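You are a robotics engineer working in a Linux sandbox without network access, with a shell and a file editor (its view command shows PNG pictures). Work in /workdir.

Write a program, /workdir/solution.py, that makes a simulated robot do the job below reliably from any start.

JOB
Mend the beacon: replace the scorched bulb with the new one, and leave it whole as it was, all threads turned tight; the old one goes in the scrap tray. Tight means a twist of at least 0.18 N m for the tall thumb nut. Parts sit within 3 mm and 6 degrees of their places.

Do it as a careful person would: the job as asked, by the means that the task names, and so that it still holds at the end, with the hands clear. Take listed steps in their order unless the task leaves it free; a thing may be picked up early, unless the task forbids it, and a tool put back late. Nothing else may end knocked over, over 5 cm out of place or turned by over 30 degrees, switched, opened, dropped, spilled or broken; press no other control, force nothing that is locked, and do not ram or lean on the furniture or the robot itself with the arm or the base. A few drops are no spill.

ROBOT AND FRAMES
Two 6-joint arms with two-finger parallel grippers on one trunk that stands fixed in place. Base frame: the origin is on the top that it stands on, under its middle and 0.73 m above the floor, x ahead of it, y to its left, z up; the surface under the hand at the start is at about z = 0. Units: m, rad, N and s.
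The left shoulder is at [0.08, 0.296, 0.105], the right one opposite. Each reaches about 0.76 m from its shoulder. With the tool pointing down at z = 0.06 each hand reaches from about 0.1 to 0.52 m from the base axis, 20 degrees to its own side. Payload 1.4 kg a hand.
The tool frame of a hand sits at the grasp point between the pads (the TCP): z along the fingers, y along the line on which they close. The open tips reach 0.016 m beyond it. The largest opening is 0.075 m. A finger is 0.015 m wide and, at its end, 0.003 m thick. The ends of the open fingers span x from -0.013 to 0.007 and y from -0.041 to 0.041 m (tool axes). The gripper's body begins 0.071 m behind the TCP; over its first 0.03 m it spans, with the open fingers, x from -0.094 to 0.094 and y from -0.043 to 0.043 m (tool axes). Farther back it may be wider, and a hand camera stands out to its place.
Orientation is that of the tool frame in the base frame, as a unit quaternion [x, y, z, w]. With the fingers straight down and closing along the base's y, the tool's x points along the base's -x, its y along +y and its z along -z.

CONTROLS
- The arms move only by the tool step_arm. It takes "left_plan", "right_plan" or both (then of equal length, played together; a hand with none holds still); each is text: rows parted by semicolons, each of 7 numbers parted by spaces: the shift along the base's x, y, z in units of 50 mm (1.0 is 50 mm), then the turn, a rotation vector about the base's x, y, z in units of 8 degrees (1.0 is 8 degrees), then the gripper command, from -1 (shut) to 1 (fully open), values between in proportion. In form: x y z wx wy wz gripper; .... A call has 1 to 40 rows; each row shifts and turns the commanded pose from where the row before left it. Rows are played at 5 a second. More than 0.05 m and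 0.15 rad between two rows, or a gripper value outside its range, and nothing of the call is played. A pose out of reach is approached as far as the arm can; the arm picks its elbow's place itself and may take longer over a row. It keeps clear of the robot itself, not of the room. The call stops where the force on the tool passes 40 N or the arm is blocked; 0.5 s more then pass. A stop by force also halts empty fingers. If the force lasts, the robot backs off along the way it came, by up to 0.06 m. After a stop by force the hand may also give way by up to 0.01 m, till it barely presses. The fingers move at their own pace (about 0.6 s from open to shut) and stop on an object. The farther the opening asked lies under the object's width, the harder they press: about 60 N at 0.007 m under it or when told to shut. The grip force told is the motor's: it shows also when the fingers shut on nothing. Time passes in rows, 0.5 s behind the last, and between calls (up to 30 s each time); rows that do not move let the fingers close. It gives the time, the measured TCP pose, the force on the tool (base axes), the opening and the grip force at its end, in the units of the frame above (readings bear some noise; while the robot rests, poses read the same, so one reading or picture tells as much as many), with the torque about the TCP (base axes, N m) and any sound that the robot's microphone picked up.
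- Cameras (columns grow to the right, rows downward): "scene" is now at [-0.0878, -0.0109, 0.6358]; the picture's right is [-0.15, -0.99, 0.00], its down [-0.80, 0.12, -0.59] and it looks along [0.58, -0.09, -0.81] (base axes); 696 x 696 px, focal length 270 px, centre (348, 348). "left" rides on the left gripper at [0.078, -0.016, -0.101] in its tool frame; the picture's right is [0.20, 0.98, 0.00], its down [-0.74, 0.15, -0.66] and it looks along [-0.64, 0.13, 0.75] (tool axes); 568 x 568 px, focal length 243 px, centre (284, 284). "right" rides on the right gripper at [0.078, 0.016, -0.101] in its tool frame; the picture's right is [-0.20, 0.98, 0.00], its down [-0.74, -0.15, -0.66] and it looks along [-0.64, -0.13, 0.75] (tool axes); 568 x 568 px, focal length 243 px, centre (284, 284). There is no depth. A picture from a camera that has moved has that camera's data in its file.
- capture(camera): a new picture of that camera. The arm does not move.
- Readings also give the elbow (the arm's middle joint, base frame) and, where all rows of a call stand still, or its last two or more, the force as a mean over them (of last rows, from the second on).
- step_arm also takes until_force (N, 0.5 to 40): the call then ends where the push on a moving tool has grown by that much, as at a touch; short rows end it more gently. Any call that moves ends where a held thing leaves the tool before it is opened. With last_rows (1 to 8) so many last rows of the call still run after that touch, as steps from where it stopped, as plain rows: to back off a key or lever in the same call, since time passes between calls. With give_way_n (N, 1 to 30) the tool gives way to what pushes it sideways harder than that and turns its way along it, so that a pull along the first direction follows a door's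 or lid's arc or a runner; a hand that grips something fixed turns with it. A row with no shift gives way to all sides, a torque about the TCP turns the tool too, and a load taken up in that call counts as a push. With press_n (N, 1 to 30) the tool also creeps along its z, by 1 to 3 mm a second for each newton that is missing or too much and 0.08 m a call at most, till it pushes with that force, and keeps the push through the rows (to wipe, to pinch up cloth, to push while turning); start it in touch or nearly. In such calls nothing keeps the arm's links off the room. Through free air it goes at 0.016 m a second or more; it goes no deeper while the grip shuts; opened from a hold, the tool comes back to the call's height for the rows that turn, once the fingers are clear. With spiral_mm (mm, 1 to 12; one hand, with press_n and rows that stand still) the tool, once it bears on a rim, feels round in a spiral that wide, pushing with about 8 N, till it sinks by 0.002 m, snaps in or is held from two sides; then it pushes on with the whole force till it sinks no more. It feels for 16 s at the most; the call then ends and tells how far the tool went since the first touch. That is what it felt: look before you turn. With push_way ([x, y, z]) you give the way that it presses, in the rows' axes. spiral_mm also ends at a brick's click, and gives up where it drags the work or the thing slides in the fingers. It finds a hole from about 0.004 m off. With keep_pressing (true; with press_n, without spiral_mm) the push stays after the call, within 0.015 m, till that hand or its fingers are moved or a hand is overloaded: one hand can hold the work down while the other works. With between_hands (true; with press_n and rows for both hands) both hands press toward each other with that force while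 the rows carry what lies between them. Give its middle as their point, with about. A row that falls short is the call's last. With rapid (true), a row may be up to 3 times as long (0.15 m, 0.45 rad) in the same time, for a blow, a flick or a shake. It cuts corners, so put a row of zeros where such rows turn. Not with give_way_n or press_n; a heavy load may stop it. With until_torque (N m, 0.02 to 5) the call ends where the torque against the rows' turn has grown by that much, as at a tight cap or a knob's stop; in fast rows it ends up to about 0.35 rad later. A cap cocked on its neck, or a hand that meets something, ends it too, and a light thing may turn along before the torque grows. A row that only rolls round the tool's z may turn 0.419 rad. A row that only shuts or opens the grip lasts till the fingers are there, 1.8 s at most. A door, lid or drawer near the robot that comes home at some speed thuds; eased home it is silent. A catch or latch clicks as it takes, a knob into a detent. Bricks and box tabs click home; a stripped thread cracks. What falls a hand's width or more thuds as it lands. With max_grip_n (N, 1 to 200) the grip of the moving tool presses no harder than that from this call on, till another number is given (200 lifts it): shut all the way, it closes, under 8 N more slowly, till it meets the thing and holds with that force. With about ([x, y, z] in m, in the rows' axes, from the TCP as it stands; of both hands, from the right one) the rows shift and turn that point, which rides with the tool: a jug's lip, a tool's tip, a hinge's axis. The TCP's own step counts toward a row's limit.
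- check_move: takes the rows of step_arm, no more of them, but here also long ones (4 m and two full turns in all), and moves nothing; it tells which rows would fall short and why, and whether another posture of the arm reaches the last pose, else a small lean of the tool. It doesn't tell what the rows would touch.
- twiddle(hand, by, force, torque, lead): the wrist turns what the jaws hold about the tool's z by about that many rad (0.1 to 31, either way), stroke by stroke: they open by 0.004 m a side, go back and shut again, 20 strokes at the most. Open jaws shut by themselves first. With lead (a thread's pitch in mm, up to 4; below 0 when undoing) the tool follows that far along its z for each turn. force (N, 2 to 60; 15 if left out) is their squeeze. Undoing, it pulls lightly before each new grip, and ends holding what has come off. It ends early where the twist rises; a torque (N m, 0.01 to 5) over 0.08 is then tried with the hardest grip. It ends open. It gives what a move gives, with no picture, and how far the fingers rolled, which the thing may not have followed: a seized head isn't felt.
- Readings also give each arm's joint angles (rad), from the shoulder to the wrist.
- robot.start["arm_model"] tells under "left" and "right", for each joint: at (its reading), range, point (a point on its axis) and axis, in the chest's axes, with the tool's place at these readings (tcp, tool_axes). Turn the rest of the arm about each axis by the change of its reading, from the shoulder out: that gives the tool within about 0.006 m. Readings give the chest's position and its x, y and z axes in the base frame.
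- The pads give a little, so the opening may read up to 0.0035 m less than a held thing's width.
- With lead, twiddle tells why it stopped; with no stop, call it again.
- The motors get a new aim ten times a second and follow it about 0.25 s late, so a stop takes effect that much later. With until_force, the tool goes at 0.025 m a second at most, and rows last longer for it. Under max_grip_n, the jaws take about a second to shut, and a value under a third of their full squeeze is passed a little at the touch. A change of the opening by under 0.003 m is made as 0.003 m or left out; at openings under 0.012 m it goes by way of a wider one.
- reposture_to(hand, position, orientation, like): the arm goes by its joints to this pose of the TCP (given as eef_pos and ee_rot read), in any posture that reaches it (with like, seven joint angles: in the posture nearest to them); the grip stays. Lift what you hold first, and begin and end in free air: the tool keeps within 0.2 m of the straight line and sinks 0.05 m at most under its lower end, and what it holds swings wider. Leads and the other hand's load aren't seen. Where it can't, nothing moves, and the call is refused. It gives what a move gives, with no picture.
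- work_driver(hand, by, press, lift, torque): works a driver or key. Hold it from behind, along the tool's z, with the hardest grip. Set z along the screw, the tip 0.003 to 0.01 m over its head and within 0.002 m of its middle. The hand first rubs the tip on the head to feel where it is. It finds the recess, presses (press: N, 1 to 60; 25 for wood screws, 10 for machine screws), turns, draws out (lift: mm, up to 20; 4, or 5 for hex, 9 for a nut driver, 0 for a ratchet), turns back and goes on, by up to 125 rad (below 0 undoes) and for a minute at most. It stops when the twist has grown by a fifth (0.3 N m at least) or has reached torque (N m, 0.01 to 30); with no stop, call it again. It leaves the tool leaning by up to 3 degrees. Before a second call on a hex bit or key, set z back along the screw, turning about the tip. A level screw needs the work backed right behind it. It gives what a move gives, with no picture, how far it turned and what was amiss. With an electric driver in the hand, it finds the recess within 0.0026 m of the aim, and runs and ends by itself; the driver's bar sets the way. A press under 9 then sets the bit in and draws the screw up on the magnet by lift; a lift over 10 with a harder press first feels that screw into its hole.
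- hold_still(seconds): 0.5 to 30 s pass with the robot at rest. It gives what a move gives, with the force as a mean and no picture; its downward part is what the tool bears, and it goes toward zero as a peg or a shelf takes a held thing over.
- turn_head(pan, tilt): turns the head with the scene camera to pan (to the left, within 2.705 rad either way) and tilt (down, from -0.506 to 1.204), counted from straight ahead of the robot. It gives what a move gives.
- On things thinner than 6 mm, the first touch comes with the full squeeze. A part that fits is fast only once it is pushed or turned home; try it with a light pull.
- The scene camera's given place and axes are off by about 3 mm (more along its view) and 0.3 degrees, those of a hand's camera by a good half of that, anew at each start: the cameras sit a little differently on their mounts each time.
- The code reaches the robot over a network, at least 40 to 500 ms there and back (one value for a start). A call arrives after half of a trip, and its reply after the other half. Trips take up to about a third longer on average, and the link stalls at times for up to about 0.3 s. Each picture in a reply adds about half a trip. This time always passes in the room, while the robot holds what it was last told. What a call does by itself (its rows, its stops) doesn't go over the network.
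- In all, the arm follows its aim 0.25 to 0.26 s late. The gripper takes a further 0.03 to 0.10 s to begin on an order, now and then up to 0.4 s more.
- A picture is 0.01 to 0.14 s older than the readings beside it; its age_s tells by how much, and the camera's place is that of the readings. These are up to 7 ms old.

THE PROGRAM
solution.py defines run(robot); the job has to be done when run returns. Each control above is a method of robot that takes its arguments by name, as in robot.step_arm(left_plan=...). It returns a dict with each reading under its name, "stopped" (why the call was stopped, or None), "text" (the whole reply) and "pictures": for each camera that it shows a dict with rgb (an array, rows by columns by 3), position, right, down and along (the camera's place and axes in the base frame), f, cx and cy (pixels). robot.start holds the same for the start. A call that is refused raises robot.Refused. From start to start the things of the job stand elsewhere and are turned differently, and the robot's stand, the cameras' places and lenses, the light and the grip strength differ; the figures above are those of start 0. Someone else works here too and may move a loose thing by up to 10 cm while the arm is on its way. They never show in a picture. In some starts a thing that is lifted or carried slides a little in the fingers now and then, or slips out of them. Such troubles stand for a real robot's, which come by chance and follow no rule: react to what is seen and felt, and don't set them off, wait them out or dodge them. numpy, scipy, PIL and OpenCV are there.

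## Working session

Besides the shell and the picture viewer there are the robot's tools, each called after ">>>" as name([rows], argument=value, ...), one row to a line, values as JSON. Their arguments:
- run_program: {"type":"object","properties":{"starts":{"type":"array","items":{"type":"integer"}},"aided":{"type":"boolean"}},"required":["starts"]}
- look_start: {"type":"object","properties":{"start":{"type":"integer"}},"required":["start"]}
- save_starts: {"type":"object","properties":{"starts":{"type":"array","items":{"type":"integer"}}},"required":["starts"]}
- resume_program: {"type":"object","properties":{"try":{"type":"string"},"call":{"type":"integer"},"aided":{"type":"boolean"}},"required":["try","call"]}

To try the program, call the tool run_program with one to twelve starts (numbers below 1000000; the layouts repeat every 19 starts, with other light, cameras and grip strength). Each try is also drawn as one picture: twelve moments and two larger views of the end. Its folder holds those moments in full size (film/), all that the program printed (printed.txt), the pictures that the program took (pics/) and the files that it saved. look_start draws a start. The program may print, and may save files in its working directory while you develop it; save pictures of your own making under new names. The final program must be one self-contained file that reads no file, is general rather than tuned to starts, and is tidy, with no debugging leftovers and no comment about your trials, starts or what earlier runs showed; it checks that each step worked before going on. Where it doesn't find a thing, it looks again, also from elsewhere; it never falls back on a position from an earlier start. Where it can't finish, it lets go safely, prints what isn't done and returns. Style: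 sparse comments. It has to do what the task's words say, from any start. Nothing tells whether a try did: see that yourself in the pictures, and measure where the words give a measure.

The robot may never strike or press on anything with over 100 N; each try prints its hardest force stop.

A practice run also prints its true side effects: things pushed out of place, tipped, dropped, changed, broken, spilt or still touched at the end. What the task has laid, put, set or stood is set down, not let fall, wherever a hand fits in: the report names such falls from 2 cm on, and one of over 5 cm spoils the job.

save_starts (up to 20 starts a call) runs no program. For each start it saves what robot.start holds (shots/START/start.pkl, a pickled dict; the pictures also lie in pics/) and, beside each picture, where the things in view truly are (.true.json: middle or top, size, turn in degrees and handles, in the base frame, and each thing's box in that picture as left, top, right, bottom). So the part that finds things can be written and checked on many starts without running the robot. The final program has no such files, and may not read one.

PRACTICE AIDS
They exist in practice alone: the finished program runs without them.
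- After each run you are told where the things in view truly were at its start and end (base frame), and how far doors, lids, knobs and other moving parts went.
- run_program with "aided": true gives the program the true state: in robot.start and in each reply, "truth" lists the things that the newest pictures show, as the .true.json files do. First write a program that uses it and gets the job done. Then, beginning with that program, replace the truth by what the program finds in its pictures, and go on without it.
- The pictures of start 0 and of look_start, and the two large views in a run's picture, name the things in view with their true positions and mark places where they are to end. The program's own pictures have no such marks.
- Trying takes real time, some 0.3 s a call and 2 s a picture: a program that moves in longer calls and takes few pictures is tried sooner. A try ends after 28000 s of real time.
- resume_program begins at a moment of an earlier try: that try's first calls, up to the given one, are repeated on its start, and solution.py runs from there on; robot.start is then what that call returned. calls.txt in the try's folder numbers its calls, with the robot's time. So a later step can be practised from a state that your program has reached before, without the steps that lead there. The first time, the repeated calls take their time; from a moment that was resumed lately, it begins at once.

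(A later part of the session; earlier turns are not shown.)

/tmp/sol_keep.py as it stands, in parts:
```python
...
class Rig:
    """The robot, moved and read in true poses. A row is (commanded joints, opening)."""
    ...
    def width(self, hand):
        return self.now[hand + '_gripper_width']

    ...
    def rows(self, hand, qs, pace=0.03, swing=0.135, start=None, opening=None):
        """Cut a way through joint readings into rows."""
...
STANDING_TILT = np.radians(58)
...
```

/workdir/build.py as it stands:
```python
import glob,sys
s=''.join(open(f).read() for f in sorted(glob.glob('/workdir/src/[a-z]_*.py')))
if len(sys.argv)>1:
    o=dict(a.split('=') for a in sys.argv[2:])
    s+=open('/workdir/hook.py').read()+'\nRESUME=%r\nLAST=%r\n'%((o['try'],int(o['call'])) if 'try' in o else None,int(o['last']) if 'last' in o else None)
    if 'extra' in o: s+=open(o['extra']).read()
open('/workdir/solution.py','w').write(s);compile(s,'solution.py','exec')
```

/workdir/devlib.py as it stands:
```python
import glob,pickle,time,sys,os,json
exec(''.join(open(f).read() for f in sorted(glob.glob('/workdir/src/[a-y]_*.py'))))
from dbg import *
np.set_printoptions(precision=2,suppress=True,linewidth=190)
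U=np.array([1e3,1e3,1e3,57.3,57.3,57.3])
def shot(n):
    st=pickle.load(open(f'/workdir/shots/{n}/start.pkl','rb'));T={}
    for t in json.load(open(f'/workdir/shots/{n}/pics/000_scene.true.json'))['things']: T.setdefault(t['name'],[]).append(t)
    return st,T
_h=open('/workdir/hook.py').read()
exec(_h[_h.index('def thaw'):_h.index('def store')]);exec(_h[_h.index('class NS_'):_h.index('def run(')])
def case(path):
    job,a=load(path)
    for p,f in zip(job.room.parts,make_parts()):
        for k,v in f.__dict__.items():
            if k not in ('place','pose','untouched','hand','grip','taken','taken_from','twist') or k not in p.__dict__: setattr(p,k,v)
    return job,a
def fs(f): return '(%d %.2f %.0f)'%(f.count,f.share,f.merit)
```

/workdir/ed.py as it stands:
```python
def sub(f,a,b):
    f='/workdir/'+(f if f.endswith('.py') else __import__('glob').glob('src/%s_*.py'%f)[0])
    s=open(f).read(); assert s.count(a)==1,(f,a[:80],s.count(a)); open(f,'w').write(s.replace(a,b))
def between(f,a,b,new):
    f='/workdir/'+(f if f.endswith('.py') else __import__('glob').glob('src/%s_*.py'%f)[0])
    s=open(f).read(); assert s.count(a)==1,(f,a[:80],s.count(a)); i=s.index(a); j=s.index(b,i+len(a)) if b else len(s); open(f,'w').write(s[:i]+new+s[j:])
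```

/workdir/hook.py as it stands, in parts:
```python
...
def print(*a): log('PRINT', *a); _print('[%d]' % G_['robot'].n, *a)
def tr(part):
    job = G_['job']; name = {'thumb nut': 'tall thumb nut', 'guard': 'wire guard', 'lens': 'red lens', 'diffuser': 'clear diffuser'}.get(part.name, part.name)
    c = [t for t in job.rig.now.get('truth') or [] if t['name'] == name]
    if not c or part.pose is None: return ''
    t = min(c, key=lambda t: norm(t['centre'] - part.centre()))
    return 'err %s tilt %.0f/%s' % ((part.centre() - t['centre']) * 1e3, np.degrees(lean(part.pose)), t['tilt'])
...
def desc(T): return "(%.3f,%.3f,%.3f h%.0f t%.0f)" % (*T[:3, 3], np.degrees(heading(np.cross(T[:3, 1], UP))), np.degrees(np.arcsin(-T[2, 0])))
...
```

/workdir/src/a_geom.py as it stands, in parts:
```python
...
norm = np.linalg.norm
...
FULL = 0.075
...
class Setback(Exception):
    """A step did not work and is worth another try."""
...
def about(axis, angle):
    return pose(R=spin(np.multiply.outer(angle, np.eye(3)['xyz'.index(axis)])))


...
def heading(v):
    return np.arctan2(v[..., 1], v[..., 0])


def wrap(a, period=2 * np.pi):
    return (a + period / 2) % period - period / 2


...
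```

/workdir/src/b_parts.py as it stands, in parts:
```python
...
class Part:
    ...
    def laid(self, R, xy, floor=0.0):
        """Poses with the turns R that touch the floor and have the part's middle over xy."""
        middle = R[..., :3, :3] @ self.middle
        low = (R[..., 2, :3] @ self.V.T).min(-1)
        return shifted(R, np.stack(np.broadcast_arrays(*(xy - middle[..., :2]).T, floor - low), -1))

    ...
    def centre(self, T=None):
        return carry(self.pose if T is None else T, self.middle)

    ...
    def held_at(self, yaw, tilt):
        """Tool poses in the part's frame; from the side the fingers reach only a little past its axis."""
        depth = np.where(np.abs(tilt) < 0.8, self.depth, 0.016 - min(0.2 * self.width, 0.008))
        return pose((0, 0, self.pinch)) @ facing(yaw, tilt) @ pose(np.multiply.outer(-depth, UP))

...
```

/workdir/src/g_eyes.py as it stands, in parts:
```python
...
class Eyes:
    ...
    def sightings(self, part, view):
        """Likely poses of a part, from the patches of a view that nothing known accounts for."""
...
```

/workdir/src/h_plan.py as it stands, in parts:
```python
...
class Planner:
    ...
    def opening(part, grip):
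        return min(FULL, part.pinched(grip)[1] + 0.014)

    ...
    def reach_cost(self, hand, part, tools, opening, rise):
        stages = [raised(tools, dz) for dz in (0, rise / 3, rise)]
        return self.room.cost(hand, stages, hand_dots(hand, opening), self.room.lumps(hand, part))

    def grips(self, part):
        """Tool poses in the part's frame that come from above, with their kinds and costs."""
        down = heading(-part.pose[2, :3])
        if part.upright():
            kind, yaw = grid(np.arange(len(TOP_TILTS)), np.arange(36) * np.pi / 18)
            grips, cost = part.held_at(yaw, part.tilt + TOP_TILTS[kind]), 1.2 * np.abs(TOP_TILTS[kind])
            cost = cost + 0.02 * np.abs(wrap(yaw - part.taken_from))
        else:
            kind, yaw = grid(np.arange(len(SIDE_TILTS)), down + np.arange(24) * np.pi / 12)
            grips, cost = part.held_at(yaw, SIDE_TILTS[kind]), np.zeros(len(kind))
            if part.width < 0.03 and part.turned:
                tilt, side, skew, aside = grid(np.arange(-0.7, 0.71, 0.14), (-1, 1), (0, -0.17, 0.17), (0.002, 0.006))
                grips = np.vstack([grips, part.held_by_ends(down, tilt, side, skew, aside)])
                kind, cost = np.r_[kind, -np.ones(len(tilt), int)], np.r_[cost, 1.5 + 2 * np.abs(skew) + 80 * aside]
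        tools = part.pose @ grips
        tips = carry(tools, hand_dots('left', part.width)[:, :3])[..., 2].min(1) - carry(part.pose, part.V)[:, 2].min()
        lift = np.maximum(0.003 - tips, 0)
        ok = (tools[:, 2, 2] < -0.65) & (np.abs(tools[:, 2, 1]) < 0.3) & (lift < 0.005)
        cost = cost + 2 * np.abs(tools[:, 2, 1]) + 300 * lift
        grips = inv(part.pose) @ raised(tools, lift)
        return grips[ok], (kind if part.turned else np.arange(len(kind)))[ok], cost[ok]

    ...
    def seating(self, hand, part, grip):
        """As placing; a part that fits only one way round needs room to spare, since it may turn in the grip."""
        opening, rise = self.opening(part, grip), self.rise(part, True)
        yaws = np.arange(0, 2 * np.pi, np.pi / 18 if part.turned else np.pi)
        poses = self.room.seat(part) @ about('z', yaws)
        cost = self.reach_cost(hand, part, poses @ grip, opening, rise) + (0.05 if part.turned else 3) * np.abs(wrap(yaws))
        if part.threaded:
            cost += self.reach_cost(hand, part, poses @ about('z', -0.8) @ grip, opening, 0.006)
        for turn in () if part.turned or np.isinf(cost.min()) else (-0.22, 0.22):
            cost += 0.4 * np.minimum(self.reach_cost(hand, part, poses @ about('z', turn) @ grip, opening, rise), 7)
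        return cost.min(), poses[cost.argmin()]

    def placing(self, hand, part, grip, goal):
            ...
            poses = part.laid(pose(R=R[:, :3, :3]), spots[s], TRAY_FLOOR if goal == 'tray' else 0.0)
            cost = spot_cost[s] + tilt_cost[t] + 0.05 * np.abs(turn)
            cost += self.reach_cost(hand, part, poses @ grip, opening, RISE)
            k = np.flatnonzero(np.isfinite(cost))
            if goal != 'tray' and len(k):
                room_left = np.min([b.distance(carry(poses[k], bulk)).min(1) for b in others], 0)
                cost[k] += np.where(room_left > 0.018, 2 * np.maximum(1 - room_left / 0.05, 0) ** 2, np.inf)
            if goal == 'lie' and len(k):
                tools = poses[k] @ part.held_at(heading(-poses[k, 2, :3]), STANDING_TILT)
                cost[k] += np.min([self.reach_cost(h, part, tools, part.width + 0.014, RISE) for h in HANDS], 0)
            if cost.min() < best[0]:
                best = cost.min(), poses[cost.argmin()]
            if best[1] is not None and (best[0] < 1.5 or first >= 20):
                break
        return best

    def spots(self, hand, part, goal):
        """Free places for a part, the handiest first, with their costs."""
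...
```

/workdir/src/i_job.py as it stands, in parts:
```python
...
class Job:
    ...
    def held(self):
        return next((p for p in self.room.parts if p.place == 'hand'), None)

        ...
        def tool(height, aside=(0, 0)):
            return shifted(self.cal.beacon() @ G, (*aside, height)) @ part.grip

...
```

```bash
cd /workdir; python - <<'EOF'
import sys; sys.path.insert(0,'/workdir')
from ed import *
sub('h','''                tools = poses[k] @ part.held_at(heading(-poses[k, 2, :3]), STANDING_TILT)
''','''                lying = part.laid(about('z', heading(poses[k, :3, 2])) @ about('y', np.pi / 2), spots[s[k]])
                tools = lying @ part.held_at(0.0, STANDING_TILT)
''')
EOF
export OMP_NUM_THREADS=1; time (python t_tumble.py 1 0 3 5 15 > /tmp/p1.txt 2>&1 & python t_tumble.py 2 1 9 10 17 > /tmp/p2.txt 2>&1; wait); cat /tmp/p1.txt /tmp/p2.txt | grep 'None\|180\|rror'
```

```text
('thumb nut', 180) 0:lie>stand 3:lie>stand 5:lie>stand 15:lie>stand
('lens', 97) 0:stand 3:lie>stand 5:None>take0 15:stand
('lens', 180) 0:lie>stand 3:lie>stand 5:lie>stand 15:lie>stand
('diffuser', 90) 0:lie>stand 3:lie>stand 5:None>take0 15:lie>stand
('diffuser', 180) 0:lie>stand 3:lie>stand 5:lie>stand 15:lie>stand
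('new bulb', 180) 0:lie>stand 3:lie>stand 5:lie>stand 15:lie>stand
('thumb nut', 180) 1:lie>stand 9:lie>stand 10:lie>stand 17:lie>stand
('lens', 180) 1:lie>stand 9:lie>stand 10:lie>stand 17:lie>stand
('diffuser', 180) 1:lie>stand 9:lie>stand 10:lie>stand 17:lie>stand
('new bulb', 180) 1:lie>stand 9:lie>stand 10:lie>stand 17:lie>stand
real	2m14.248s
user	4m15.765s
sys	0m0.854s
```

```bash
cd /workdir; python - <<'EOF'
import sys; sys.path.insert(0,'/workdir')
from ed import *
sub('h','''        cost = self.reach_cost(hand, part, poses @ grip, opening, rise) + (0.05 if part.turned else 3) * np.abs(wrap(yaws))
''','''        cost = self.reach_cost(hand, part, poses @ grip, opening, rise)
        cost += (0.05 if part.threaded else 0.6 if part.turned else 9) * np.minimum(np.abs(wrap(yaws)), 1)
''')
sub('h','cost = cost + 0.02 * np.abs(wrap(yaw - part.taken_from))','cost = cost + 0.05 * np.abs(wrap(yaw - part.taken_from))')
EOF
cat > x_drop.py <<'EOF'

def setup(job):
    rng = np.random.default_rng(int(abs(job.rig.now['left_eef_pos'][1] * 1e4 + job.rig.now['right_eef_pos'][0] * 1e7)))
    st = dict(left=None, n=0)
    lift, play = Job.lift, Rig.play
    def new_lift(self, hand, part):
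        st['left'] = int(rng.integers(2, 16) if part.place not in ('seat', 'perch') else rng.integers(6, 32)) if rng.uniform() < 0.27 and st['n'] < 4 else None
        return lift(self, hand, part)
    def new_play(self, hand, rows, *a, **k):
        if st['left'] is not None and job.held():
            if st['left'] < len(rows):
                if st['left']: play(self, hand, rows[:st['left']])
                st['left'] = None; st['n'] += 1
                print('INJECT drop', job.held().name, desc(self.tool(hand)))
                w = self.opening[hand]
                play(self, hand, [(self.aim[hand], min(FULL, self.width(hand) + 0.012))] * 3)
                play(self, hand, [(self.aim[hand], w)] * 3)
                raise Setback('injected')
            st['left'] -= len(rows)
        return play(self, hand, rows, *a, **k)
    Job.lift, Rig.play = new_lift, new_play
EOF
python build.py dev extra=x_drop.py; OMP_NUM_THREADS=1 python t_scene.py | cut -c1-150 | awk -F'|' '{print $1,$4}' | tr -s ' ' | head -20
```

```text
0 B True [-3.37 2.65] -0.2 bulb 1 [-4.24 5.65 0. ] 5.3
1 B True [1.49 2.08] -0.2 bulb 1 [-0.22 0.98 0. ] 7.3
2 B True [1.8 2.08] -0.1 bulb 1 [1.48 2.45 0. ] 7.7
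3 B True [-0.45 0.52] 0.3 bulb 1 [-0.18 0.81 0. ] 5.9
4 B True [3.77 4.19] 0.3 bulb 1 [2.21 4.22 0. ] 6.1
5 B True [-1.06 -5.04] -0.0 bulb 1 [-2.46 -5.81 0. ] 7.3
6 B True [-0.93 7.71] 0.1 
7 B True [ 1.15 -3.11] -0.2 bulb 1 [ 1.48 -0.78 0. ] 8.5
8 B True [ 1.53 -4.2 ] 0.4 bulb 1 [ 2.23 -2.35 0. ] 6.2
9 B True [-2.69 -0.02] 0.2 bulb 1 [-4.79 -0.81 0. ] 7.8
10 B True [-2.47 1.86] 0.1 bulb 1 [-0.99 1.99 0. ] 6.0
11 B True [4.97 2.33] 0.1 bulb 2 [4.73 2.17 0. ] 6.4
12 B True [-1.33 -4.72] 0.0 bulb 1 [-2.06 -5.75 0. ] 6.9
13 B True [-0.38 -0.04] 0.1 
14 B True [3.65 0.83] -0.2 
15 B True [ 0.05 -0.8 ] -0.0 bulb 1 [ 0.17 -1.66 0. ] 8.0
16 B True [-3.85 -0.48] -0.3 bulb 1 [-4.65 0.93 0. ] 8.3
17 B True [-5.68 -0.81] -0.1 
18 B True [-3.12 2.84] 0.4 bulb 1 [-5.09 0.58 10.3 ] 4.8
```

```bash
cd /workdir; cat > t_sight.py <<'EOF'
from devlib import *
for f in sorted(sum((glob.glob(a) for a in sys.argv[1:]),[])):
    job,a=case(f);e=job.eyes;p,v=a
    if v.name!='scene':continue
    name={'thumb nut': 'tall thumb nut', 'guard': 'wire guard', 'lens': 'red lens', 'diffuser': 'clear diffuser'}.get(p.name,p.name)
    c=[np.array(t['centre']) for t in job.rig.now.get('truth') or [] if t['name']==name]
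    r=e.sightings(p,v)
    print(f[5:].replace('cases/','')[:-14],p.name,[int(1e3*min([norm(p.centre(T)-x) for x in c]+[.999])) for T in r],end=' | ',flush=True)
EOF
export OMP_NUM_THREADS=1; python t_sight.py 'runs/023*/cases/*sightings.pkl' > /tmp/p1.txt 2>&1 & python t_sight.py 'runs/024_start[235]*/cases/*sightings.pkl' 'runs/024_start4[02689]/cases/*sightings.pkl' > /tmp/p2.txt 2>&1; wait; cat /tmp/p1.txt /tmp/p2.txt
```

```text
023_start20/0005 new bulb [1] | 023_start22/0005 new bulb [6] | 023_start25/0005 new bulb [] | 023_start25/0006 new bulb [] | 023_start26/0005 new bulb [1] | 023_start28/0005 new bulb [3] | 023_start35/0005 new bulb [9] | 023_start36/0005 new bulb [] | 023_start36/0006 new bulb [] | 023_start37/0005 new bulb [4] | 024_start25/0005 new bulb [] | 024_start25/0006 new bulb [] | 024_start28/0005 new bulb [3] | 024_start28/0181 guard [] | 024_start38/0005 new bulb [3] | 024_start40/0005 new bulb [3] | 024_start42/0005 new bulb [5] | 024_start42/0086 new bulb [5] | 024_start46/0005 new bulb [] | 024_start46/0310 thumb nut [1, 419] | 024_start48/0005 new bulb [5] | 024_start48/0245 diffuser [4, 2, 567] | 024_start48/0254 diffuser [560, 323, 4] | 024_start49/0005 new bulb [1] | 024_start50/0005 new bulb [3] | 024_start52/0005 new bulb [] | 024_start53/0005 new bulb [5] | 024_start53/0059 new bulb [] | 
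```

>>> run_program(starts=[43,54,55,56,58,60,63,64,65,70,71,62], aided=true)

```text
start 43: the program ran to its end; ended at 1449 s after 503 calls; force stops 0; side effects: none; picture: runs/025_start43/film.png
truly, at the start (base frame, m): red lens middle [0.34, 0.01, 0.055], turned -90.0 degrees; wire guard middle [0.34, 0.01, 0.067], turned -90.0 degrees; new bulb middle [0.169, 0.005, 0.01], turned 11.0 degrees; tall thumb nut middle [0.34, 0.074, 0.049], turned -90.0 degrees; tall thumb nut middle [0.34, -0.054, 0.049], turned -90.0 degrees; scrap tray inside top [0.45, -0.19, 0.004], turned -90.0 degrees; standby battery middle [0.44, 0.405, 0.029], turned -90.0 degrees; scrap tray middle [0.45, -0.19, 0.013], turned -90.0 degrees; red clamp bar middle [0.325, 0.425, 0.005], turned -90.0 degrees; standby battery middle [0.44, 0.465, 0.029], turned -90.0 degrees; clear fuse cover middle [0.235, 0.43, 0.015], turned -90.0 degrees; brass thumb nut middle [0.235, 0.53, 0.009], turned 90.0 degrees; leaflet middle [0.626, 0.041, 0.133], turned -91.0 degrees; brass thumb nut middle [0.235, 0.59, 0.009], turned 90.0 degrees
truly, at the end (base frame, m): red lens middle [0.339, 0.009, 0.055], turned -91.0 degrees; wire guard middle [0.339, 0.009, 0.067], turned -90.0 degrees; tall thumb nut middle [0.34, 0.074, 0.049], turned -16.0 degrees; tall thumb nut middle [0.34, -0.054, 0.049], turned -46.0 degrees; scorched bulb middle [0.453, -0.197, 0.024], turned -15.0 degrees; scrap tray inside top [0.45, -0.19, 0.004], turned -90.0 degrees; clear fuse cover middle [0.235, 0.43, 0.015], turned -90.0 degrees; red clamp bar middle [0.325, 0.425, 0.005], turned -90.0 degrees; standby battery middle [0.44, 0.405, 0.029], turned -90.0 degrees; brass thumb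 nut middle [0.235, 0.53, 0.009], turned 90.0 degrees; scrap tray middle [0.45, -0.19, 0.013], turned -90.0 degrees; standby battery middle [0.44, 0.465, 0.029], turned -90.0 degrees; brass thumb nut middle [0.235, 0.59, 0.009], turned 90.0 degrees
[0 0] == 0 find the things
[5 7] == 1 stand the new bulb up
[49] bring the new bulb to the table: the new bulb has moved
[90 232] == 2 take off the thumb nut
[120 363] == 3 take off the thumb nut
[152 497] == 4 take off the guard
[169 538] == 5 take off the lens
[178] INJECT drop lens (0.337,0.009,0.126 h-20 t14)
[180] bring the lens to the table: injected
[199] INJECT drop lens (0.337,-0.135,0.115 h26 t15)
[201] bring the lens to the table: injected
[211 627] == 6 take off the diffuser
[229 662] == 7 put the scorched bulb in the tray
[247 700] == 8 fit the new bulb
[278 778] == 9 fit the diffuser
[306 846] == 10 fit the lens
[365 1007] == 11 fit the guard
[392 1090] == 12 fit and tighten a thumb nut
[448 1271] == 13 fit and tighten a thumb nut
[502 1444] == 14 withdraw the hands
[503 1448] done

start 54: the program ran to its end; ended at 1273 s after 474 calls; force stops 0; side effects: none; picture: runs/025_start54/film.png
truly, at the start (base frame, m): red lens middle [0.24, 0.01, 0.055], turned -90.0 degrees; wire guard middle [0.24, 0.01, 0.067], turned -90.0 degrees; new bulb middle [0.37, -0.015, 0.01], turned 175.0 degrees; tall thumb nut middle [0.24, 0.074, 0.049], turned -90.0 degrees; tall thumb nut middle [0.24, -0.054, 0.049], turned -90.0 degrees; scrap tray inside top [0.35, -0.19, 0.004], turned -90.0 degrees; standby battery middle [0.34, 0.405, 0.029], turned -90.0 degrees; scrap tray middle [0.35, -0.19, 0.013], turned -90.0 degrees; standby battery middle [0.34, 0.465, 0.029], turned -90.0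 degrees; red clamp bar middle [0.225, 0.425, 0.005], turned -90.0 degrees; leaflet middle [0.522, 0.046, 0.133], turned -89.0 degrees; clear fuse cover middle [0.135, 0.43, 0.015], turned -90.0 degrees; leaflet middle [0.529, 0.7, 0.133], turned -90.0 degrees
truly, at the end (base frame, m): clear diffuser middle [0.239, 0.011, 0.052], turned -90.0 degrees; red lens middle [0.122, -0.099, 0.027], turned -42.0 degrees; wire guard middle [0.276, 0.258, 0.036], turned -11.0 degrees; new bulb middle [0.24, 0.01, 0.048], turned 7.0 degrees; tall thumb nut middle [0.12, 0.063, 0.014], turned 162.0 degrees; tall thumb nut middle [0.318, 0.159, 0.014], turned -82.0 degrees; scorched bulb middle [0.356, -0.194, 0.024], turned -21.0 degrees; scrap tray inside top [0.35, -0.19, 0.004], turned -90.0 degrees; standby battery middle [0.34, 0.405, 0.029], turned -90.0 degrees; red clamp bar middle [0.225, 0.425, 0.005], turned -90.0 degrees; clear fuse cover middle [0.135, 0.43, 0.015], turned -90.0 degrees; scrap tray middle [0.35, -0.19, 0.013], turned -90.0 degrees; standby battery middle [0.34, 0.465, 0.029], turned -90.0 degrees; leaflet middle [0.522, 0.046, 0.133], turned -89.0 degrees
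[0 0] == 0 find the things
[5 6] == 1 stand the new bulb up
[63 152] == 2 take off the thumb nut
[91 270] == 3 take off the thumb nut
[123 408] == 4 take off the guard
[140 447] == 5 take off the lens
[158 488] == 6 take off the diffuser
[176 526] == 7 put the scorched bulb in the tray
[194 562] == 8 fit the new bulb
[219 617] == 9 fit the diffuser
[240 662] == 10 fit the lens
[250] INJECT drop lens (0.221,-0.045,0.133 h-12 t16)
[252] bring the lens to the seat: injected
[268] bring the lens to the seat: the lens has moved
[275] bring the lens to the seat: the lens has moved
[305] INJECT drop lens (0.149,-0.129,0.068 h109 t-23)
[307] bring the lens to the seat: injected
[325] bring the lens to the seat: the grip on the lens reads 0.0535 m
[343] bring the lens to the seat: the grip on the lens reads 0.0541 m
[361] bring the lens to the seat: the grip on the lens reads 0.0531 m
[379] bring the lens to the seat: the grip on the lens reads 0.0531 m
[397] bring the lens to the seat: the grip on the lens reads 0.0535 m
[415] bring the lens to the seat: the grip on the lens reads 0.0531 m
[433] bring the lens to the seat: the grip on the lens reads 0.0528 m
[451] bring the lens to the seat: the grip on the lens reads 0.0538 m
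[469] bring the lens to the seat: the grip on the lens reads 0.0531 m
[473] Stopped: could not bring the lens to the seat

start 55: the program ran to its end; ended at 1512 s after 598 calls; force stops 0; side effects: none; picture: runs/025_start55/film.png
truly, at the start (base frame, m): red lens middle [0.34, -0.04, 0.055], turned -90.0 degrees; wire guard middle [0.34, -0.04, 0.067], turned -90.0 degrees; new bulb middle [0.432, -0.029, 0.01], turned 85.0 degrees; tall thumb nut middle [0.34, 0.024, 0.049], turned -90.0 degrees; tall thumb nut middle [0.34, -0.104, 0.049], turned -90.0 degrees; scrap tray inside top [0.45, -0.24, 0.004], turned -90.0 degrees; standby battery middle [0.44, 0.355, 0.029], turned -90.0 degrees; scrap tray middle [0.45, -0.24, 0.013], turned -90.0 degrees; red clamp bar middle [0.325, 0.375, 0.005], turned -90.0 degrees; standby battery middle [0.44, 0.415, 0.029], turned -90.0 degrees; clear fuse cover middle [0.235, 0.38, 0.015], turned -90.0 degrees; brass thumb nut middle [0.235, 0.54, 0.009], turned 90.0 degrees; leaflet middle [0.617, -0.049, 0.133], turned -91.0 degrees; leaflet middle [0.629, 0.65, 0.133], turned -90.0 degrees
truly, at the end (base frame, m): clear diffuser middle [0.28, 0.008, 0.016], turned -178.0 degrees; red lens middle [0.317, -0.239, 0.027], turned -60.0 degrees; wire guard middle [0.338, 0.181, 0.036], turned -120.0 degrees; new bulb middle [0.34, -0.04, 0.048], turned -149.0 degrees; tall thumb nut middle [0.24, 0.085, 0.014], turned -152.0 degrees; tall thumb nut middle [0.221, -0.079, 0.014], turned 20.0 degrees; scorched bulb middle [0.454, -0.244, 0.024], turned -22.0 degrees; scrap tray inside top [0.45, -0.24, 0.004], turned -90.0 degrees; clear fuse cover middle [0.235, 0.38, 0.015], turned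 -90.0 degrees; red clamp bar middle [0.325, 0.375, 0.005], turned -90.0 degrees; brass thumb nut middle [0.235, 0.48, 0.009], turned 90.0 degrees; standby battery middle [0.44, 0.355, 0.029], turned -90.0 degrees; standby battery middle [0.44, 0.415, 0.029], turned -90.0 degrees; scrap tray middle [0.45, -0.24, 0.013], turned -90.0 degrees; brass thumb nut middle [0.235, 0.54, 0.009], turned 90.0 degrees
[0 0] == 0 find the things
[5 6] == 1 stand the new bulb up
[52] bring the new bulb to the table: the new bulb has moved
[65] INJECT drop new bulb (0.330,-0.009,0.160 h-69 t22)
[67] bring the new bulb to the table: injected
[97 250] == 2 take off the thumb nut
[127 384] == 3 take off the thumb nut
[158 523] == 4 take off the guard
[166] INJECT drop guard (0.334,-0.037,0.179 h-50 t15)
[168] bring the guard to the table: injected
[196 613] == 5 take off the lens
[216 656] == 6 take off the diffuser
[225] INJECT drop diffuser (0.227,-0.023,0.139 h-1 t8)
[227] bring the diffuser to the table: injected
[247 726] == 7 put the scorched bulb in the tray
[264 756] == 8 fit the new bulb
[268] bring the new bulb to the seat: the new bulb is no longer there
[278] bring the new bulb to the seat: no hand can take the new bulb
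[331] INJECT drop new bulb (0.199,-0.013,0.110 h-83 t7)
[333] bring the new bulb to the seat: injected
[385 1049] == 9 fit the diffuser
[389] bring the diffuser to the seat: the diffuser is no longer there
[399] bring the diffuser to the seat: no hand can take the diffuser
[409] bring the diffuser to the seat: no hand can take the diffuser
[419] bring the diffuser to the seat: no hand can take the diffuser
[429] bring the diffuser to the seat: no hand can take the diffuser
[439] bring the diffuser to the seat: no hand can take the diffuser
[487] bring the diffuser to the seat: the diffuser is not to be seen
[497] bring the diffuser to the seat: no hand can take the diffuser
[548] bring the diffuser to the seat: the diffuser has moved
[555] bring the diffuser to the seat: the diffuser has moved
[562] bring the diffuser to the seat: the diffuser has moved
[566] bring the diffuser to the seat: no hand can take the diffuser
[583] bring the diffuser to the seat: no hand can take the diffuser
[593] bring the diffuser to the seat: no hand can take the diffuser
[597] Stopped: could not bring the diffuser to the seat

start 56: the program ran to its end; ended at 1933 s after 580 calls; force stops 0; side effects: none; picture: runs/025_start56/film.png
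truly, at the start (base frame, m): red lens middle [0.24, 0.01, 0.055], turned -90.0 degrees; wire guard middle [0.24, 0.01, 0.067], turned -90.0 degrees; new bulb middle [0.168, 0.071, 0.01], turned 33.0 degrees; tall thumb nut middle [0.24, 0.074, 0.049], turned -90.0 degrees; tall thumb nut middle [0.24, -0.054, 0.049], turned -90.0 degrees; scrap tray inside top [0.35, -0.19, 0.004], turned -90.0 degrees; scrap tray middle [0.35, -0.19, 0.013], turned -90.0 degrees; standby battery middle [0.34, 0.405, 0.029], turned -90.0 degrees; red clamp bar middle [0.225, 0.425, 0.005], turned -90.0 degrees; standby battery middle [0.34, 0.465, 0.029], turned -90.0 degrees; leaflet middle [0.429, 0.119, 0.133], turned -89.0 degrees; brass thumb nut middle [0.135, 0.53, 0.009], turned 90.0 degrees; brass thumb nut middle [0.135, 0.59, 0.009], turned 90.0 degrees
truly, at the end (base frame, m): red lens middle [0.241, 0.01, 0.055], turned -90.0 degrees; wire guard middle [0.239, 0.009, 0.067], turned -90.0 degrees; tall thumb nut middle [0.24, 0.074, 0.049], turned 110.0 degrees; tall thumb nut middle [0.24, -0.054, 0.049], turned -23.0 degrees; scorched bulb middle [0.361, -0.19, 0.024], turned -21.0 degrees; scrap tray inside top [0.35, -0.19, 0.004], turned -90.0 degrees; standby battery middle [0.34, 0.405, 0.029], turned -90.0 degrees; red clamp bar middle [0.225, 0.425, 0.005], turned -90.0 degrees; clear fuse cover middle [0.135, 0.43, 0.015], turned -90.0 degrees; scrap tray middle [0.35, -0.19, 0.013], turned -90.0 degrees; standby battery middle [0.34, 0.465, 0.029], turned -90.0 degrees; leaflet middle [0.429, 0.119, 0.133], turned -89.0 degrees; brass thumb nut middle [0.135, 0.53, 0.009], turned 90.0 degrees; brass thumb nut middle [0.135, 0.59, 0.009], turned 90.0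 degrees
[0 0] == 0 find the things
[5 7] == 1 stand the new bulb up
[40] bring the new bulb to the table: the left arm would come too near the robot
[58] bring the new bulb to the table: the right hand fell short
[65] bring the new bulb to the table: the new bulb has moved
[91] bring the new bulb to the table: the new bulb has moved
[104] INJECT drop new bulb (0.129,-0.021,0.039 h-52 t-2)
[106] bring the new bulb to the table: injected
[126] INJECT drop new bulb (0.115,0.003,0.095 h-29 t-22)
[128] bring the new bulb to the table: injected
[146] INJECT drop new bulb (0.110,0.011,0.055 h-28 t9)
[148] bring the new bulb to the table: injected
[167] INJECT drop new bulb (0.118,-0.015,0.067 h-47 t9)
[169] bring the new bulb to the table: injected
[185] bring the new bulb to the table: the right arm would come too near the robot
[224 688] == 2 take off the thumb nut
[255 847] == 3 take off the thumb nut
[286 1007] == 4 take off the guard
[303 1055] == 5 take off the lens
[321 1105] == 6 take off the diffuser
[339 1152] == 7 put the scorched bulb in the tray
[357 1198] == 8 fit the new bulb
[384 1273] == 9 fit the diffuser
[409 1343] == 10 fit the lens
[433 1407] == 11 fit the guard
[462 1507] == 12 fit and tighten a thumb nut
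[522 1724] == 13 fit and tighten a thumb nut
[579 1928] == 14 withdraw the hands
[580 1933] done

start 58: the program ran to its end; ended at 1683 s after 547 calls; force stops 0; side effects: none; picture: runs/025_start58/film.png
truly, at the start (base frame, m): red lens middle [0.29, 0.01, 0.055], turned -90.0 degrees; wire guard middle [0.29, 0.01, 0.067], turned -90.0 degrees; new bulb middle [0.205, 0.045, 0.01], turned 131.0 degrees; tall thumb nut middle [0.29, 0.074, 0.049], turned -90.0 degrees; tall thumb nut middle [0.29, -0.054, 0.049], turned -90.0 degrees; scrap tray inside top [0.266, -0.147, 0.004], turned 168.0 degrees; standby battery middle [0.39, 0.405, 0.029], turned -90.0 degrees; standby battery middle [0.39, 0.465, 0.029], turned -90.0 degrees; red clamp bar middle [0.275, 0.425, 0.005], turned -90.0 degrees; scrap tray middle [0.266, -0.147, 0.013], turned 168.0 degrees; clear fuse cover middle [0.185, 0.43, 0.015], turned -90.0 degrees; leaflet middle [0.488, 0.026, 0.133], turned -91.0 degrees; brass thumb nut middle [0.185, 0.53, 0.009], turned 90.0 degrees; brass thumb nut middle [0.185, 0.59, 0.009], turned 90.0 degrees; leaflet middle [0.579, 0.7, 0.133], turned -90.0 degrees
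truly, at the end (base frame, m): red lens middle [0.29, 0.01, 0.055], turned -90.0 degrees; wire guard middle [0.289, 0.01, 0.067], turned -90.0 degrees; tall thumb nut middle [0.29, 0.074, 0.049], turned 165.0 degrees; tall thumb nut middle [0.29, -0.054, 0.049], turned -19.0 degrees; scorched bulb middle [0.277, -0.147, 0.014], turned -156.0 degrees; scrap tray inside top [0.266, -0.147, 0.004], turned 168.0 degrees; clear fuse cover middle [0.185, 0.43, 0.015], turned -90.0 degrees; red clamp bar middle [0.275, 0.425, 0.005], turned -90.0 degrees; standby battery middle [0.39, 0.405, 0.029], turned -90.0 degrees; scrap tray middle [0.266, -0.147, 0.013], turned 168.0 degrees; standby battery middle [0.39, 0.465, 0.029], turned -90.0 degrees; brass thumb nut middle [0.185, 0.53, 0.009], turned 90.0 degrees; brass thumb nut middle [0.185, 0.59, 0.009], turned 90.0 degrees; leaflet middle [0.488, 0.026, 0.133], turned -91.0 degrees
[0 0] == 0 find the things
[5 7] == 1 stand the new bulb up
[64 172] == 2 take off the thumb nut
[95 321] == 3 take off the thumb nut
[126 468] == 4 take off the guard
[134] INJECT drop guard (0.285,0.012,0.127 h-70 t14)
[136] bring the guard to the table: injected
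[163 563] == 5 take off the lens
[180 603] == 6 take off the diffuser
[200 649] == 7 put the scorched bulb in the tray
[209] INJECT drop scorched bulb (0.288,0.011,0.091 h7 t9)
[211] bring the scorched bulb to the tray: injected
[237] INJECT drop scorched bulb (0.243,-0.037,0.100 h-55 t26)
[239] bring the scorched bulb to the tray: injected
[271] bring the scorched bulb to the tray: no good way to put down the scorched bulb
[277] bring the scorched bulb to the tray: something is under the scorched bulb
[296] INJECT drop scorched bulb (0.242,0.155,0.056 h-63 t11)
[298] bring the scorched bulb to the tray: injected
[325 967] == 8 fit the new bulb
[354 1047] == 9 fit the diffuser
[382 1124] == 10 fit the lens
[408 1195] == 11 fit the guard
[437 1292] == 12 fit and tighten a thumb nut
[491 1485] == 13 fit and tighten a thumb nut
[546 1677] == 14 withdraw the hands
[547 1682] done

start 60: the program ran to its end; ended at 1387 s after 501 calls; force stops 0; side effects: none; picture: runs/025_start60/film.png
truly, at the start (base frame, m): red lens middle [0.163, 0.106, 0.055], turned -45.0 degrees; wire guard middle [0.163, 0.106, 0.067], turned -45.0 degrees; new bulb middle [0.29, 0.156, 0.01], turned 176.0 degrees; tall thumb nut middle [0.117, 0.151, 0.049], turned -45.0 degrees; tall thumb nut middle [0.208, 0.061, 0.049], turned -45.0 degrees; scrap tray inside top [0.382, 0.042, 0.004], turned -45.0 degrees; leaflet middle [0.389, 0.268, 0.133], turned -47.0 degrees; scrap tray middle [0.382, 0.042, 0.013], turned -45.0 degrees; standby battery middle [-0.046, 0.456, 0.029], turned -45.0 degrees
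truly, at the end (base frame, m): red lens middle [0.162, 0.106, 0.055], turned -51.0 degrees; wire guard middle [0.163, 0.106, 0.067], turned -45.0 degrees; tall thumb nut middle [0.117, 0.151, 0.049], turned 7.0 degrees; tall thumb nut middle [0.208, 0.061, 0.049], turned -19.0 degrees; scorched bulb middle [0.387, 0.043, 0.024], turned -38.0 degrees; scrap tray inside top [0.382, 0.042, 0.004], turned -45.0 degrees; leaflet middle [0.389, 0.268, 0.133], turned -47.0 degrees; scrap tray middle [0.382, 0.042, 0.013], turned -45.0 degrees; standby battery middle [-0.046, 0.456, 0.029], turned -45.0 degrees; standby battery middle [-0.088, 0.499, 0.029], turned -45.0 degrees
[0 0] == 0 find the things
[5 5] == 1 stand the new bulb up
[45] INJECT drop new bulb (0.129,-0.022,0.067 h-28 t0)
[47] bring the new bulb to the table: injected
[86 227] == 2 take off the thumb nut
[115 349] == 3 take off the thumb nut
[145 496] == 4 take off the guard
[162 537] == 5 take off the lens
[182 580] == 6 take off the diffuser
[200 616] == 7 put the scorched bulb in the tray
[217 650] == 8 fit the new bulb
[247 724] == 9 fit the diffuser
[274 786] == 10 fit the lens
[284] INJECT drop lens (0.286,-0.058,0.108 h43 t16)
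[286] bring the lens to the seat: injected
[304] INJECT drop lens (0.272,-0.074,0.071 h43 t14)
[306] bring the lens to the seat: injected
[324] INJECT drop lens (0.277,-0.063,0.057 h43 t14)
[326] bring the lens to the seat: injected
[365 965] == 11 fit the guard
[390 1040] == 12 fit and tighten a thumb nut
[447 1226] == 13 fit and tighten a thumb nut
[500 1384] == 14 withdraw the hands
[501 1387] done

start 63: the program ran to its end; ended at 114 s after 60 calls; force stops 0; side effects: beacon bulb is still touched; picture: runs/025_start63/film.png
truly, at the start (base frame, m): red lens middle [0.29, 0.01, 0.055], turned -90.0 degrees; wire guard middle [0.29, 0.01, 0.067], turned -90.0 degrees; new bulb middle [0.235, 0.061, 0.01], turned 101.0 degrees; tall thumb nut middle [0.29, 0.074, 0.049], turned -90.0 degrees; tall thumb nut middle [0.29, -0.054, 0.049], turned -90.0 degrees; scrap tray inside top [0.4, -0.19, 0.004], turned -90.0 degrees; scrap tray middle [0.4, -0.19, 0.013], turned -90.0 degrees; leaflet middle [0.529, 0.112, 0.133], turned -77.0 degrees; standby battery middle [0.39, 0.405, 0.029], turned -90.0 degrees; red clamp bar middle [0.275, 0.425, 0.005], turned -90.0 degrees; standby battery middle [0.39, 0.465, 0.029], turned -90.0 degrees; clear fuse cover middle [0.185, 0.43, 0.015], turned -90.0 degrees; brass thumb nut middle [0.185, 0.53, 0.009], turned 90.0 degrees; brass thumb nut middle [0.185, 0.59, 0.009], turned 90.0 degrees
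truly, at the end (base frame, m): red lens middle [0.29, 0.01, 0.055], turned -90.0 degrees; wire guard middle [0.29, 0.01, 0.067], turned -90.0 degrees; new bulb middle [0.179, 0.043, 0.137], turned 173.0 degrees; tall thumb nut middle [0.29, 0.074, 0.049], turned -90.0 degrees; tall thumb nut middle [0.29, -0.054, 0.049], turned -90.0 degrees; clear fuse cover middle [0.185, 0.43, 0.015], turned -90.0 degrees; red clamp bar middle [0.275, 0.425, 0.005], turned -90.0 degrees; standby battery middle [0.39, 0.405, 0.029], turned -90.0 degrees; standby battery middle [0.39, 0.465, 0.029], turned -90.0 degrees; scrap tray middle [0.4, -0.19, 0.013], turned -90.0 degrees; leaflet middle [0.529, 0.112, 0.133], turned -77.0 degrees; brass thumb nut middle [0.185, 0.53, 0.009], turned 90.0 degrees; brass thumb nut middle [0.185, 0.59, 0.009], turned 90.0 degrees
[0 0] == 0 find the things
[5 6] == 1 stand the new bulb up
[41] bring the new bulb to the table: no good way to put down the new bulb
[43] bring the new bulb to the table: no good way to put down the new bulb
[45] bring the new bulb to the table: no good way to put down the new bulb
[46] bring the new bulb to the table: no good way to put down the new bulb
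[47] bring the new bulb to the table: no good way to put down the new bulb
[48] bring the new bulb to the table: no good way to put down the new bulb
[49] bring the new bulb to the table: no good way to put down the new bulb
[50] bring the new bulb to the table: no good way to put down the new bulb
[51] bring the new bulb to the table: no good way to put down the new bulb
[52] bring the new bulb to the table: no good way to put down the new bulb
[53] bring the new bulb to the table: no good way to put down the new bulb
[54] bring the new bulb to the table: no good way to put down the new bulb
[55] bring the new bulb to the table: no good way to put down the new bulb
[56] bring the new bulb to the table: no good way to put down the new bulb
[57] Stopped: could not bring the new bulb to the table
[57] let go: no good way to put down the new bulb
[58] let go: no good way to put down the new bulb
[59] let go: no good way to put down the new bulb
[60] could not let go

start 64: the program ran to its end; ended at 611 s after 229 calls; force stops 0; side effects: none; picture: runs/025_start64/film.png
truly, at the start (base frame, m): red lens middle [0.24, -0.04, 0.055], turned -90.0 degrees; wire guard middle [0.24, -0.04, 0.067], turned -90.0 degrees; new bulb middle [0.111, -0.016, 0.01], turned -155.0 degrees; tall thumb nut middle [0.24, 0.024, 0.049], turned -90.0 degrees; tall thumb nut middle [0.24, -0.104, 0.049], turned -90.0 degrees; scrap tray inside top [0.35, -0.24, 0.004], turned -90.0 degrees; scrap tray middle [0.35, -0.24, 0.013], turned -90.0 degrees; standby battery middle [0.34, 0.355, 0.029], turned -90.0 degrees; standby battery middle [0.34, 0.415, 0.029], turned -90.0 degrees; red clamp bar middle [0.225, 0.375, 0.005], turned -90.0 degrees;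 leaflet middle [0.459, 0.06, 0.133], turned -85.0 degrees; leaflet middle [0.529, 0.65, 0.133], turned -90.0 degrees
truly, at the end (base frame, m): red lens middle [0.24, -0.04, 0.055], turned -90.0 degrees; wire guard middle [0.24, -0.04, 0.067], turned -90.0 degrees; new bulb middle [0.123, -0.056, 0.01], turned -144.0 degrees; tall thumb nut middle [0.24, 0.024, 0.049], turned -90.0 degrees; tall thumb nut middle [0.24, -0.104, 0.049], turned -90.0 degrees; scrap tray inside top [0.35, -0.24, 0.004], turned -90.0 degrees; standby battery middle [0.34, 0.355, 0.029], turned -90.0 degrees; red clamp bar middle [0.225, 0.375, 0.005], turned -90.0 degrees; scrap tray middle [0.35, -0.24, 0.013], turned -90.0 degrees; clear fuse cover middle [0.135, 0.38, 0.015], turned -90.0 degrees; standby battery middle [0.34, 0.415, 0.029], turned -90.0 degrees; brass thumb nut middle [0.135, 0.48, 0.009], turned 90.0 degrees; leaflet middle [0.459, 0.06, 0.133], turned -85.0 degrees
[0 0] == 0 find the things
[5 6] == 1 stand the new bulb up
[28] INJECT drop new bulb (0.121,-0.014,0.068 h2 t2)
[30] bring the new bulb to the table: injected
[78] INJECT drop new bulb (0.117,-0.048,0.070 h-12 t-7)
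[80] bring the new bulb to the table: injected
[112] bring the new bulb to the table: the new bulb has moved
[119] bring the new bulb to the table: the new bulb has moved
[145] bring the new bulb to the table: the new bulb has moved
[188] bring the new bulb to the table: the new bulb has moved
[217] bring the new bulb to the table: the fingers met something at the new bulb
[224] bring the new bulb to the table: the new bulb has moved
[228] Stopped: could not bring the new bulb to the table

start 65: the program ran to its end; ended at 1502 s after 518 calls; force stops 0; side effects: none; picture: runs/025_start65/film.png
truly, at the start (base frame, m): red lens middle [0.24, 0.01, 0.055], turned -90.0 degrees; wire guard middle [0.24, 0.01, 0.067], turned -90.0 degrees; new bulb middle [0.331, 0.21, 0.01], turned -94.0 degrees; tall thumb nut middle [0.24, 0.074, 0.049], turned -90.0 degrees; tall thumb nut middle [0.24, -0.054, 0.049], turned -90.0 degrees; scrap tray inside top [0.35, -0.19, 0.004], turned -90.0 degrees; standby battery middle [0.34, 0.405, 0.029], turned -90.0 degrees; scrap tray middle [0.35, -0.19, 0.013], turned -90.0 degrees; standby battery middle [0.34, 0.465, 0.029], turned -90.0 degrees; red clamp bar middle [0.225, 0.425, 0.005], turned -90.0 degrees; clear fuse cover middle [0.135, 0.43, 0.015], turned -90.0 degrees; leaflet middle [0.529, 0.01, 0.133], turned -90.0 degrees; brass thumb nut middle [0.135, 0.53, 0.009], turned 90.0 degrees; brass thumb nut middle [0.135, 0.59, 0.009], turned 90.0 degrees; leaflet middle [0.529, 0.7, 0.133], turned -90.0 degrees
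truly, at the end (base frame, m): clear diffuser middle [0.352, 0.082, 0.024], turned -109.0 degrees; red lens middle [0.117, -0.062, 0.027], turned -3.0 degrees; wire guard middle [0.232, 0.221, 0.036], turned 57.0 degrees; new bulb middle [0.24, 0.01, 0.048], turned -45.0 degrees; tall thumb nut middle [0.338, 0.237, 0.014], turned -118.0 degrees; tall thumb nut middle [0.318, 0.159, 0.014], turned -57.0 degrees; scorched bulb middle [0.355, -0.187, 0.024], turned -20.0 degrees; scrap tray inside top [0.35, -0.19, 0.004], turned -90.0 degrees; standby battery middle [0.34, 0.405, 0.029], turned -90.0 degrees; red clamp bar middle [0.225, 0.425, 0.005], turned -90.0 degrees; clear fuse cover middle [0.135, 0.43, 0.015], turned -90.0 degrees; scrap tray middle [0.35, -0.19, 0.013], turned -90.0 degrees; standby battery middle [0.34, 0.465, 0.029], turned -90.0 degrees; brass thumb nut middle [0.135, 0.53, 0.009], turned 90.0 degrees; brass thumb nut middle [0.135, 0.59, 0.009], turned 90.0 degrees; leaflet middle [0.529, 0.01, 0.133], turned -90.0 degrees
[0 0] == 0 find the things
[5 7] == 1 stand the new bulb up
[22] bring the new bulb to the table: the new bulb has moved
[34] INJECT drop new bulb (0.332,0.205,0.034 h86 t2)
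[36] bring the new bulb to the table: injected
[51] bring the new bulb to the table: the new bulb has moved
[64] INJECT drop new bulb (0.341,0.184,0.075 h-93 t2)
[66] bring the new bulb to the table: injected
[95 297] == 2 take off the thumb nut
[123 420] == 3 take off the thumb nut
[153 558] == 4 take off the guard
[170 607] == 5 take off the lens
[197 671] == 6 take off the diffuser
[215 714] == 7 put the scorched bulb in the tray
[233 756] == 8 fit the new bulb
[241] INJECT drop new bulb (0.120,0.026,0.070 h53 t11)
[243] bring the new bulb to the seat: injected
[300 939] == 9 fit the diffuser
[308] INJECT drop diffuser (0.357,0.083,0.065 h-36 t14)
[310] bring the diffuser to the seat: injected
[324] bring the diffuser to the seat: the diffuser has moved
[350] bring the diffuser to the seat: the diffuser is no longer there
[364] bring the diffuser to the seat: the diffuser is no longer there
[378] bring the diffuser to the seat: the diffuser is no longer there
[392] bring the diffuser to the seat: the diffuser is no longer there
[406] bring the diffuser to the seat: the diffuser is no longer there
[420] bring the diffuser to the seat: the diffuser is no longer there
[517] Stopped: could not bring the diffuser to the seat

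start 70: the program ran to its end; ended at 1262 s after 477 calls; force stops 0; side effects: beacon diffuser on the floor; picture: runs/025_start70/film.png
truly, at the start (base frame, m): red lens middle [0.24, 0.01, 0.055], turned -90.0 degrees; wire guard middle [0.24, 0.01, 0.067], turned -90.0 degrees; new bulb middle [0.294, 0.186, 0.01], turned 130.0 degrees; tall thumb nut middle [0.24, 0.074, 0.049], turned -90.0 degrees; tall thumb nut middle [0.24, -0.054, 0.049], turned -90.0 degrees; scrap tray inside top [0.35, -0.19, 0.004], turned -90.0 degrees; standby battery middle [0.34, 0.405, 0.029], turned -90.0 degrees; scrap tray middle [0.35, -0.19, 0.013], turned -90.0 degrees; standby battery middle [0.34, 0.465, 0.029], turned -90.0 degrees; red clamp bar middle [0.225, 0.425, 0.005], turned -90.0 degrees; leaflet middle [0.521, 0.015, 0.133], turned -91.0 degrees; clear fuse cover middle [0.135, 0.43, 0.015], turned -90.0 degrees; brass thumb nut middle [0.135, 0.53, 0.009], turned 90.0 degrees; brass thumb nut middle [0.135, 0.59, 0.009], turned 90.0 degrees; leaflet middle [0.529, 0.7, 0.133], turned -90.0 degrees
truly, at the end (base frame, m): red lens middle [0.214, -0.181, 0.027], turned -63.0 degrees; wire guard middle [0.334, 0.26, 0.036], turned 22.0 degrees; new bulb middle [0.24, 0.01, 0.048], turned 25.0 degrees; tall thumb nut middle [0.117, 0.061, 0.014], turned 172.0 degrees; tall thumb nut middle [0.317, 0.16, 0.014], turned -60.0 degrees; scorched bulb middle [0.351, -0.186, 0.024], turned -20.0 degrees; scrap tray inside top [0.35, -0.19, 0.004], turned -90.0 degrees; standby battery middle [0.34, 0.405, 0.029], turned -90.0 degrees; red clamp bar middle [0.225, 0.425, 0.005], turned -90.0 degrees; clear fuse cover middle [0.135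, 0.43, 0.015], turned -90.0 degrees; scrap tray middle [0.35, -0.19, 0.013], turned -90.0 degrees; standby battery middle [0.34, 0.465, 0.029], turned -90.0 degrees; brass thumb nut middle [0.135, 0.53, 0.009], turned 90.0 degrees; brass thumb nut middle [0.135, 0.59, 0.009], turned 90.0 degrees; leaflet middle [0.521, 0.015, 0.133], turned -91.0 degrees
[0 0] == 0 find the things
[5 7] == 1 stand the new bulb up
[53 130] == 2 take off the thumb nut
[81 250] == 3 take off the thumb nut
[111 386] == 4 take off the guard
[128 431] == 5 take off the lens
[155 488] == 6 take off the diffuser
[173 527] == 7 put the scorched bulb in the tray
[191 564] == 8 fit the new bulb
[219 631] == 9 fit the diffuser
[228] INJECT drop diffuser (0.340,0.070,0.087 h-43 t15)
[230] bring the diffuser to the seat: injected
[267] INJECT drop diffuser (0.057,-0.079,0.110 h165 t14)
[269] bring the diffuser to the seat: injected
[310] bring the diffuser to the seat: the diffuser is no longer there
[327] bring the diffuser to the seat: the grip on the diffuser reads 0.0000 m
[352] bring the diffuser to the seat: the diffuser is no longer there
[384] bring the diffuser to the seat: the diffuser is not to be seen
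[404] bring the diffuser to the seat: the grip on the diffuser reads 0.0000 m
[421] bring the diffuser to the seat: the grip on the diffuser reads 0.0000 m
[438] bring the diffuser to the seat: the grip on the diffuser reads 0.0008 m
[451] bring the diffuser to the seat: the diffuser has moved
[458] bring the diffuser to the seat: the diffuser has moved
[465] bring the diffuser to the seat: the diffuser has moved
[472] bring the diffuser to the seat: the diffuser has moved
[476] Stopped: could not bring the diffuser to the seat

start 71: the program ran to its end; ended at 3831 s after 893 calls; force stops 0; side effects: none; picture: runs/025_start71/film.png
truly, at the start (base frame, m): red lens middle [0.24, 0.01, 0.055], turned -90.0 degrees; wire guard middle [0.24, 0.01, 0.067], turned -90.0 degrees; new bulb middle [0.281, 0.209, 0.01], turned -10.0 degrees; tall thumb nut middle [0.24, 0.074, 0.049], turned -90.0 degrees; tall thumb nut middle [0.24, -0.054, 0.049], turned -90.0 degrees; scrap tray inside top [0.35, -0.19, 0.004], turned -90.0 degrees; standby battery middle [0.34, 0.405, 0.029], turned -90.0 degrees; scrap tray middle [0.35, -0.19, 0.013], turned -90.0 degrees; standby battery middle [0.34, 0.465, 0.029], turned -90.0 degrees; red clamp bar middle [0.225, 0.425, 0.005], turned -90.0 degrees; leaflet middle [0.514, -0.023, 0.133], turned -91.0 degrees; clear fuse cover middle [0.135, 0.43, 0.015], turned -90.0 degrees; brass thumb nut middle [0.135, 0.53, 0.009], turned 90.0 degrees; brass thumb nut middle [0.135, 0.59, 0.009], turned 90.0 degrees; leaflet middle [0.529, 0.7, 0.133], turned -90.0 degrees
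truly, at the end (base frame, m): red lens middle [0.239, 0.011, 0.055], turned -91.0 degrees; wire guard middle [0.125, -0.043, 0.036], turned -118.0 degrees; tall thumb nut middle [0.123, 0.062, 0.014], turned -60.0 degrees; tall thumb nut middle [0.322, 0.126, 0.013], turned 28.0 degrees; scorched bulb middle [0.35, -0.173, 0.024], turned -78.0 degrees; scrap tray inside top [0.35, -0.19, 0.004], turned -90.0 degrees; standby battery middle [0.34, 0.405, 0.029], turned -90.0 degrees; red clamp bar middle [0.225, 0.425, 0.005], turned -90.0 degrees; clear fuse cover middle [0.135, 0.43, 0.015], turned -90.0 degrees; scrap tray middle [0.35, -0.19, 0.013], turned -90.0 degrees; standby battery middle [0.34, 0.465, 0.029], turned -90.0 degrees; brass thumb nut middle [0.135, 0.53, 0.009], turned 90.0 degrees; brass thumb nut middle [0.135, 0.59, 0.009], turned 90.0 degrees; leaflet middle [0.514, -0.023, 0.133], turned -91.0 degrees
206,0.064 h-10 t-22)
[29] bring the new bulb to the table: injected
[44] bring the new bulb to the table: the new bulb is no longer there
[71 172] == 2 take off the thumb nut
[99 294] == 3 take off the thumb nut
[133 443] == 4 take off the guard
[142] INJECT drop guard (0.265,0.046,0.179 h-87 t17)
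[144] bring the guard to the table: injected
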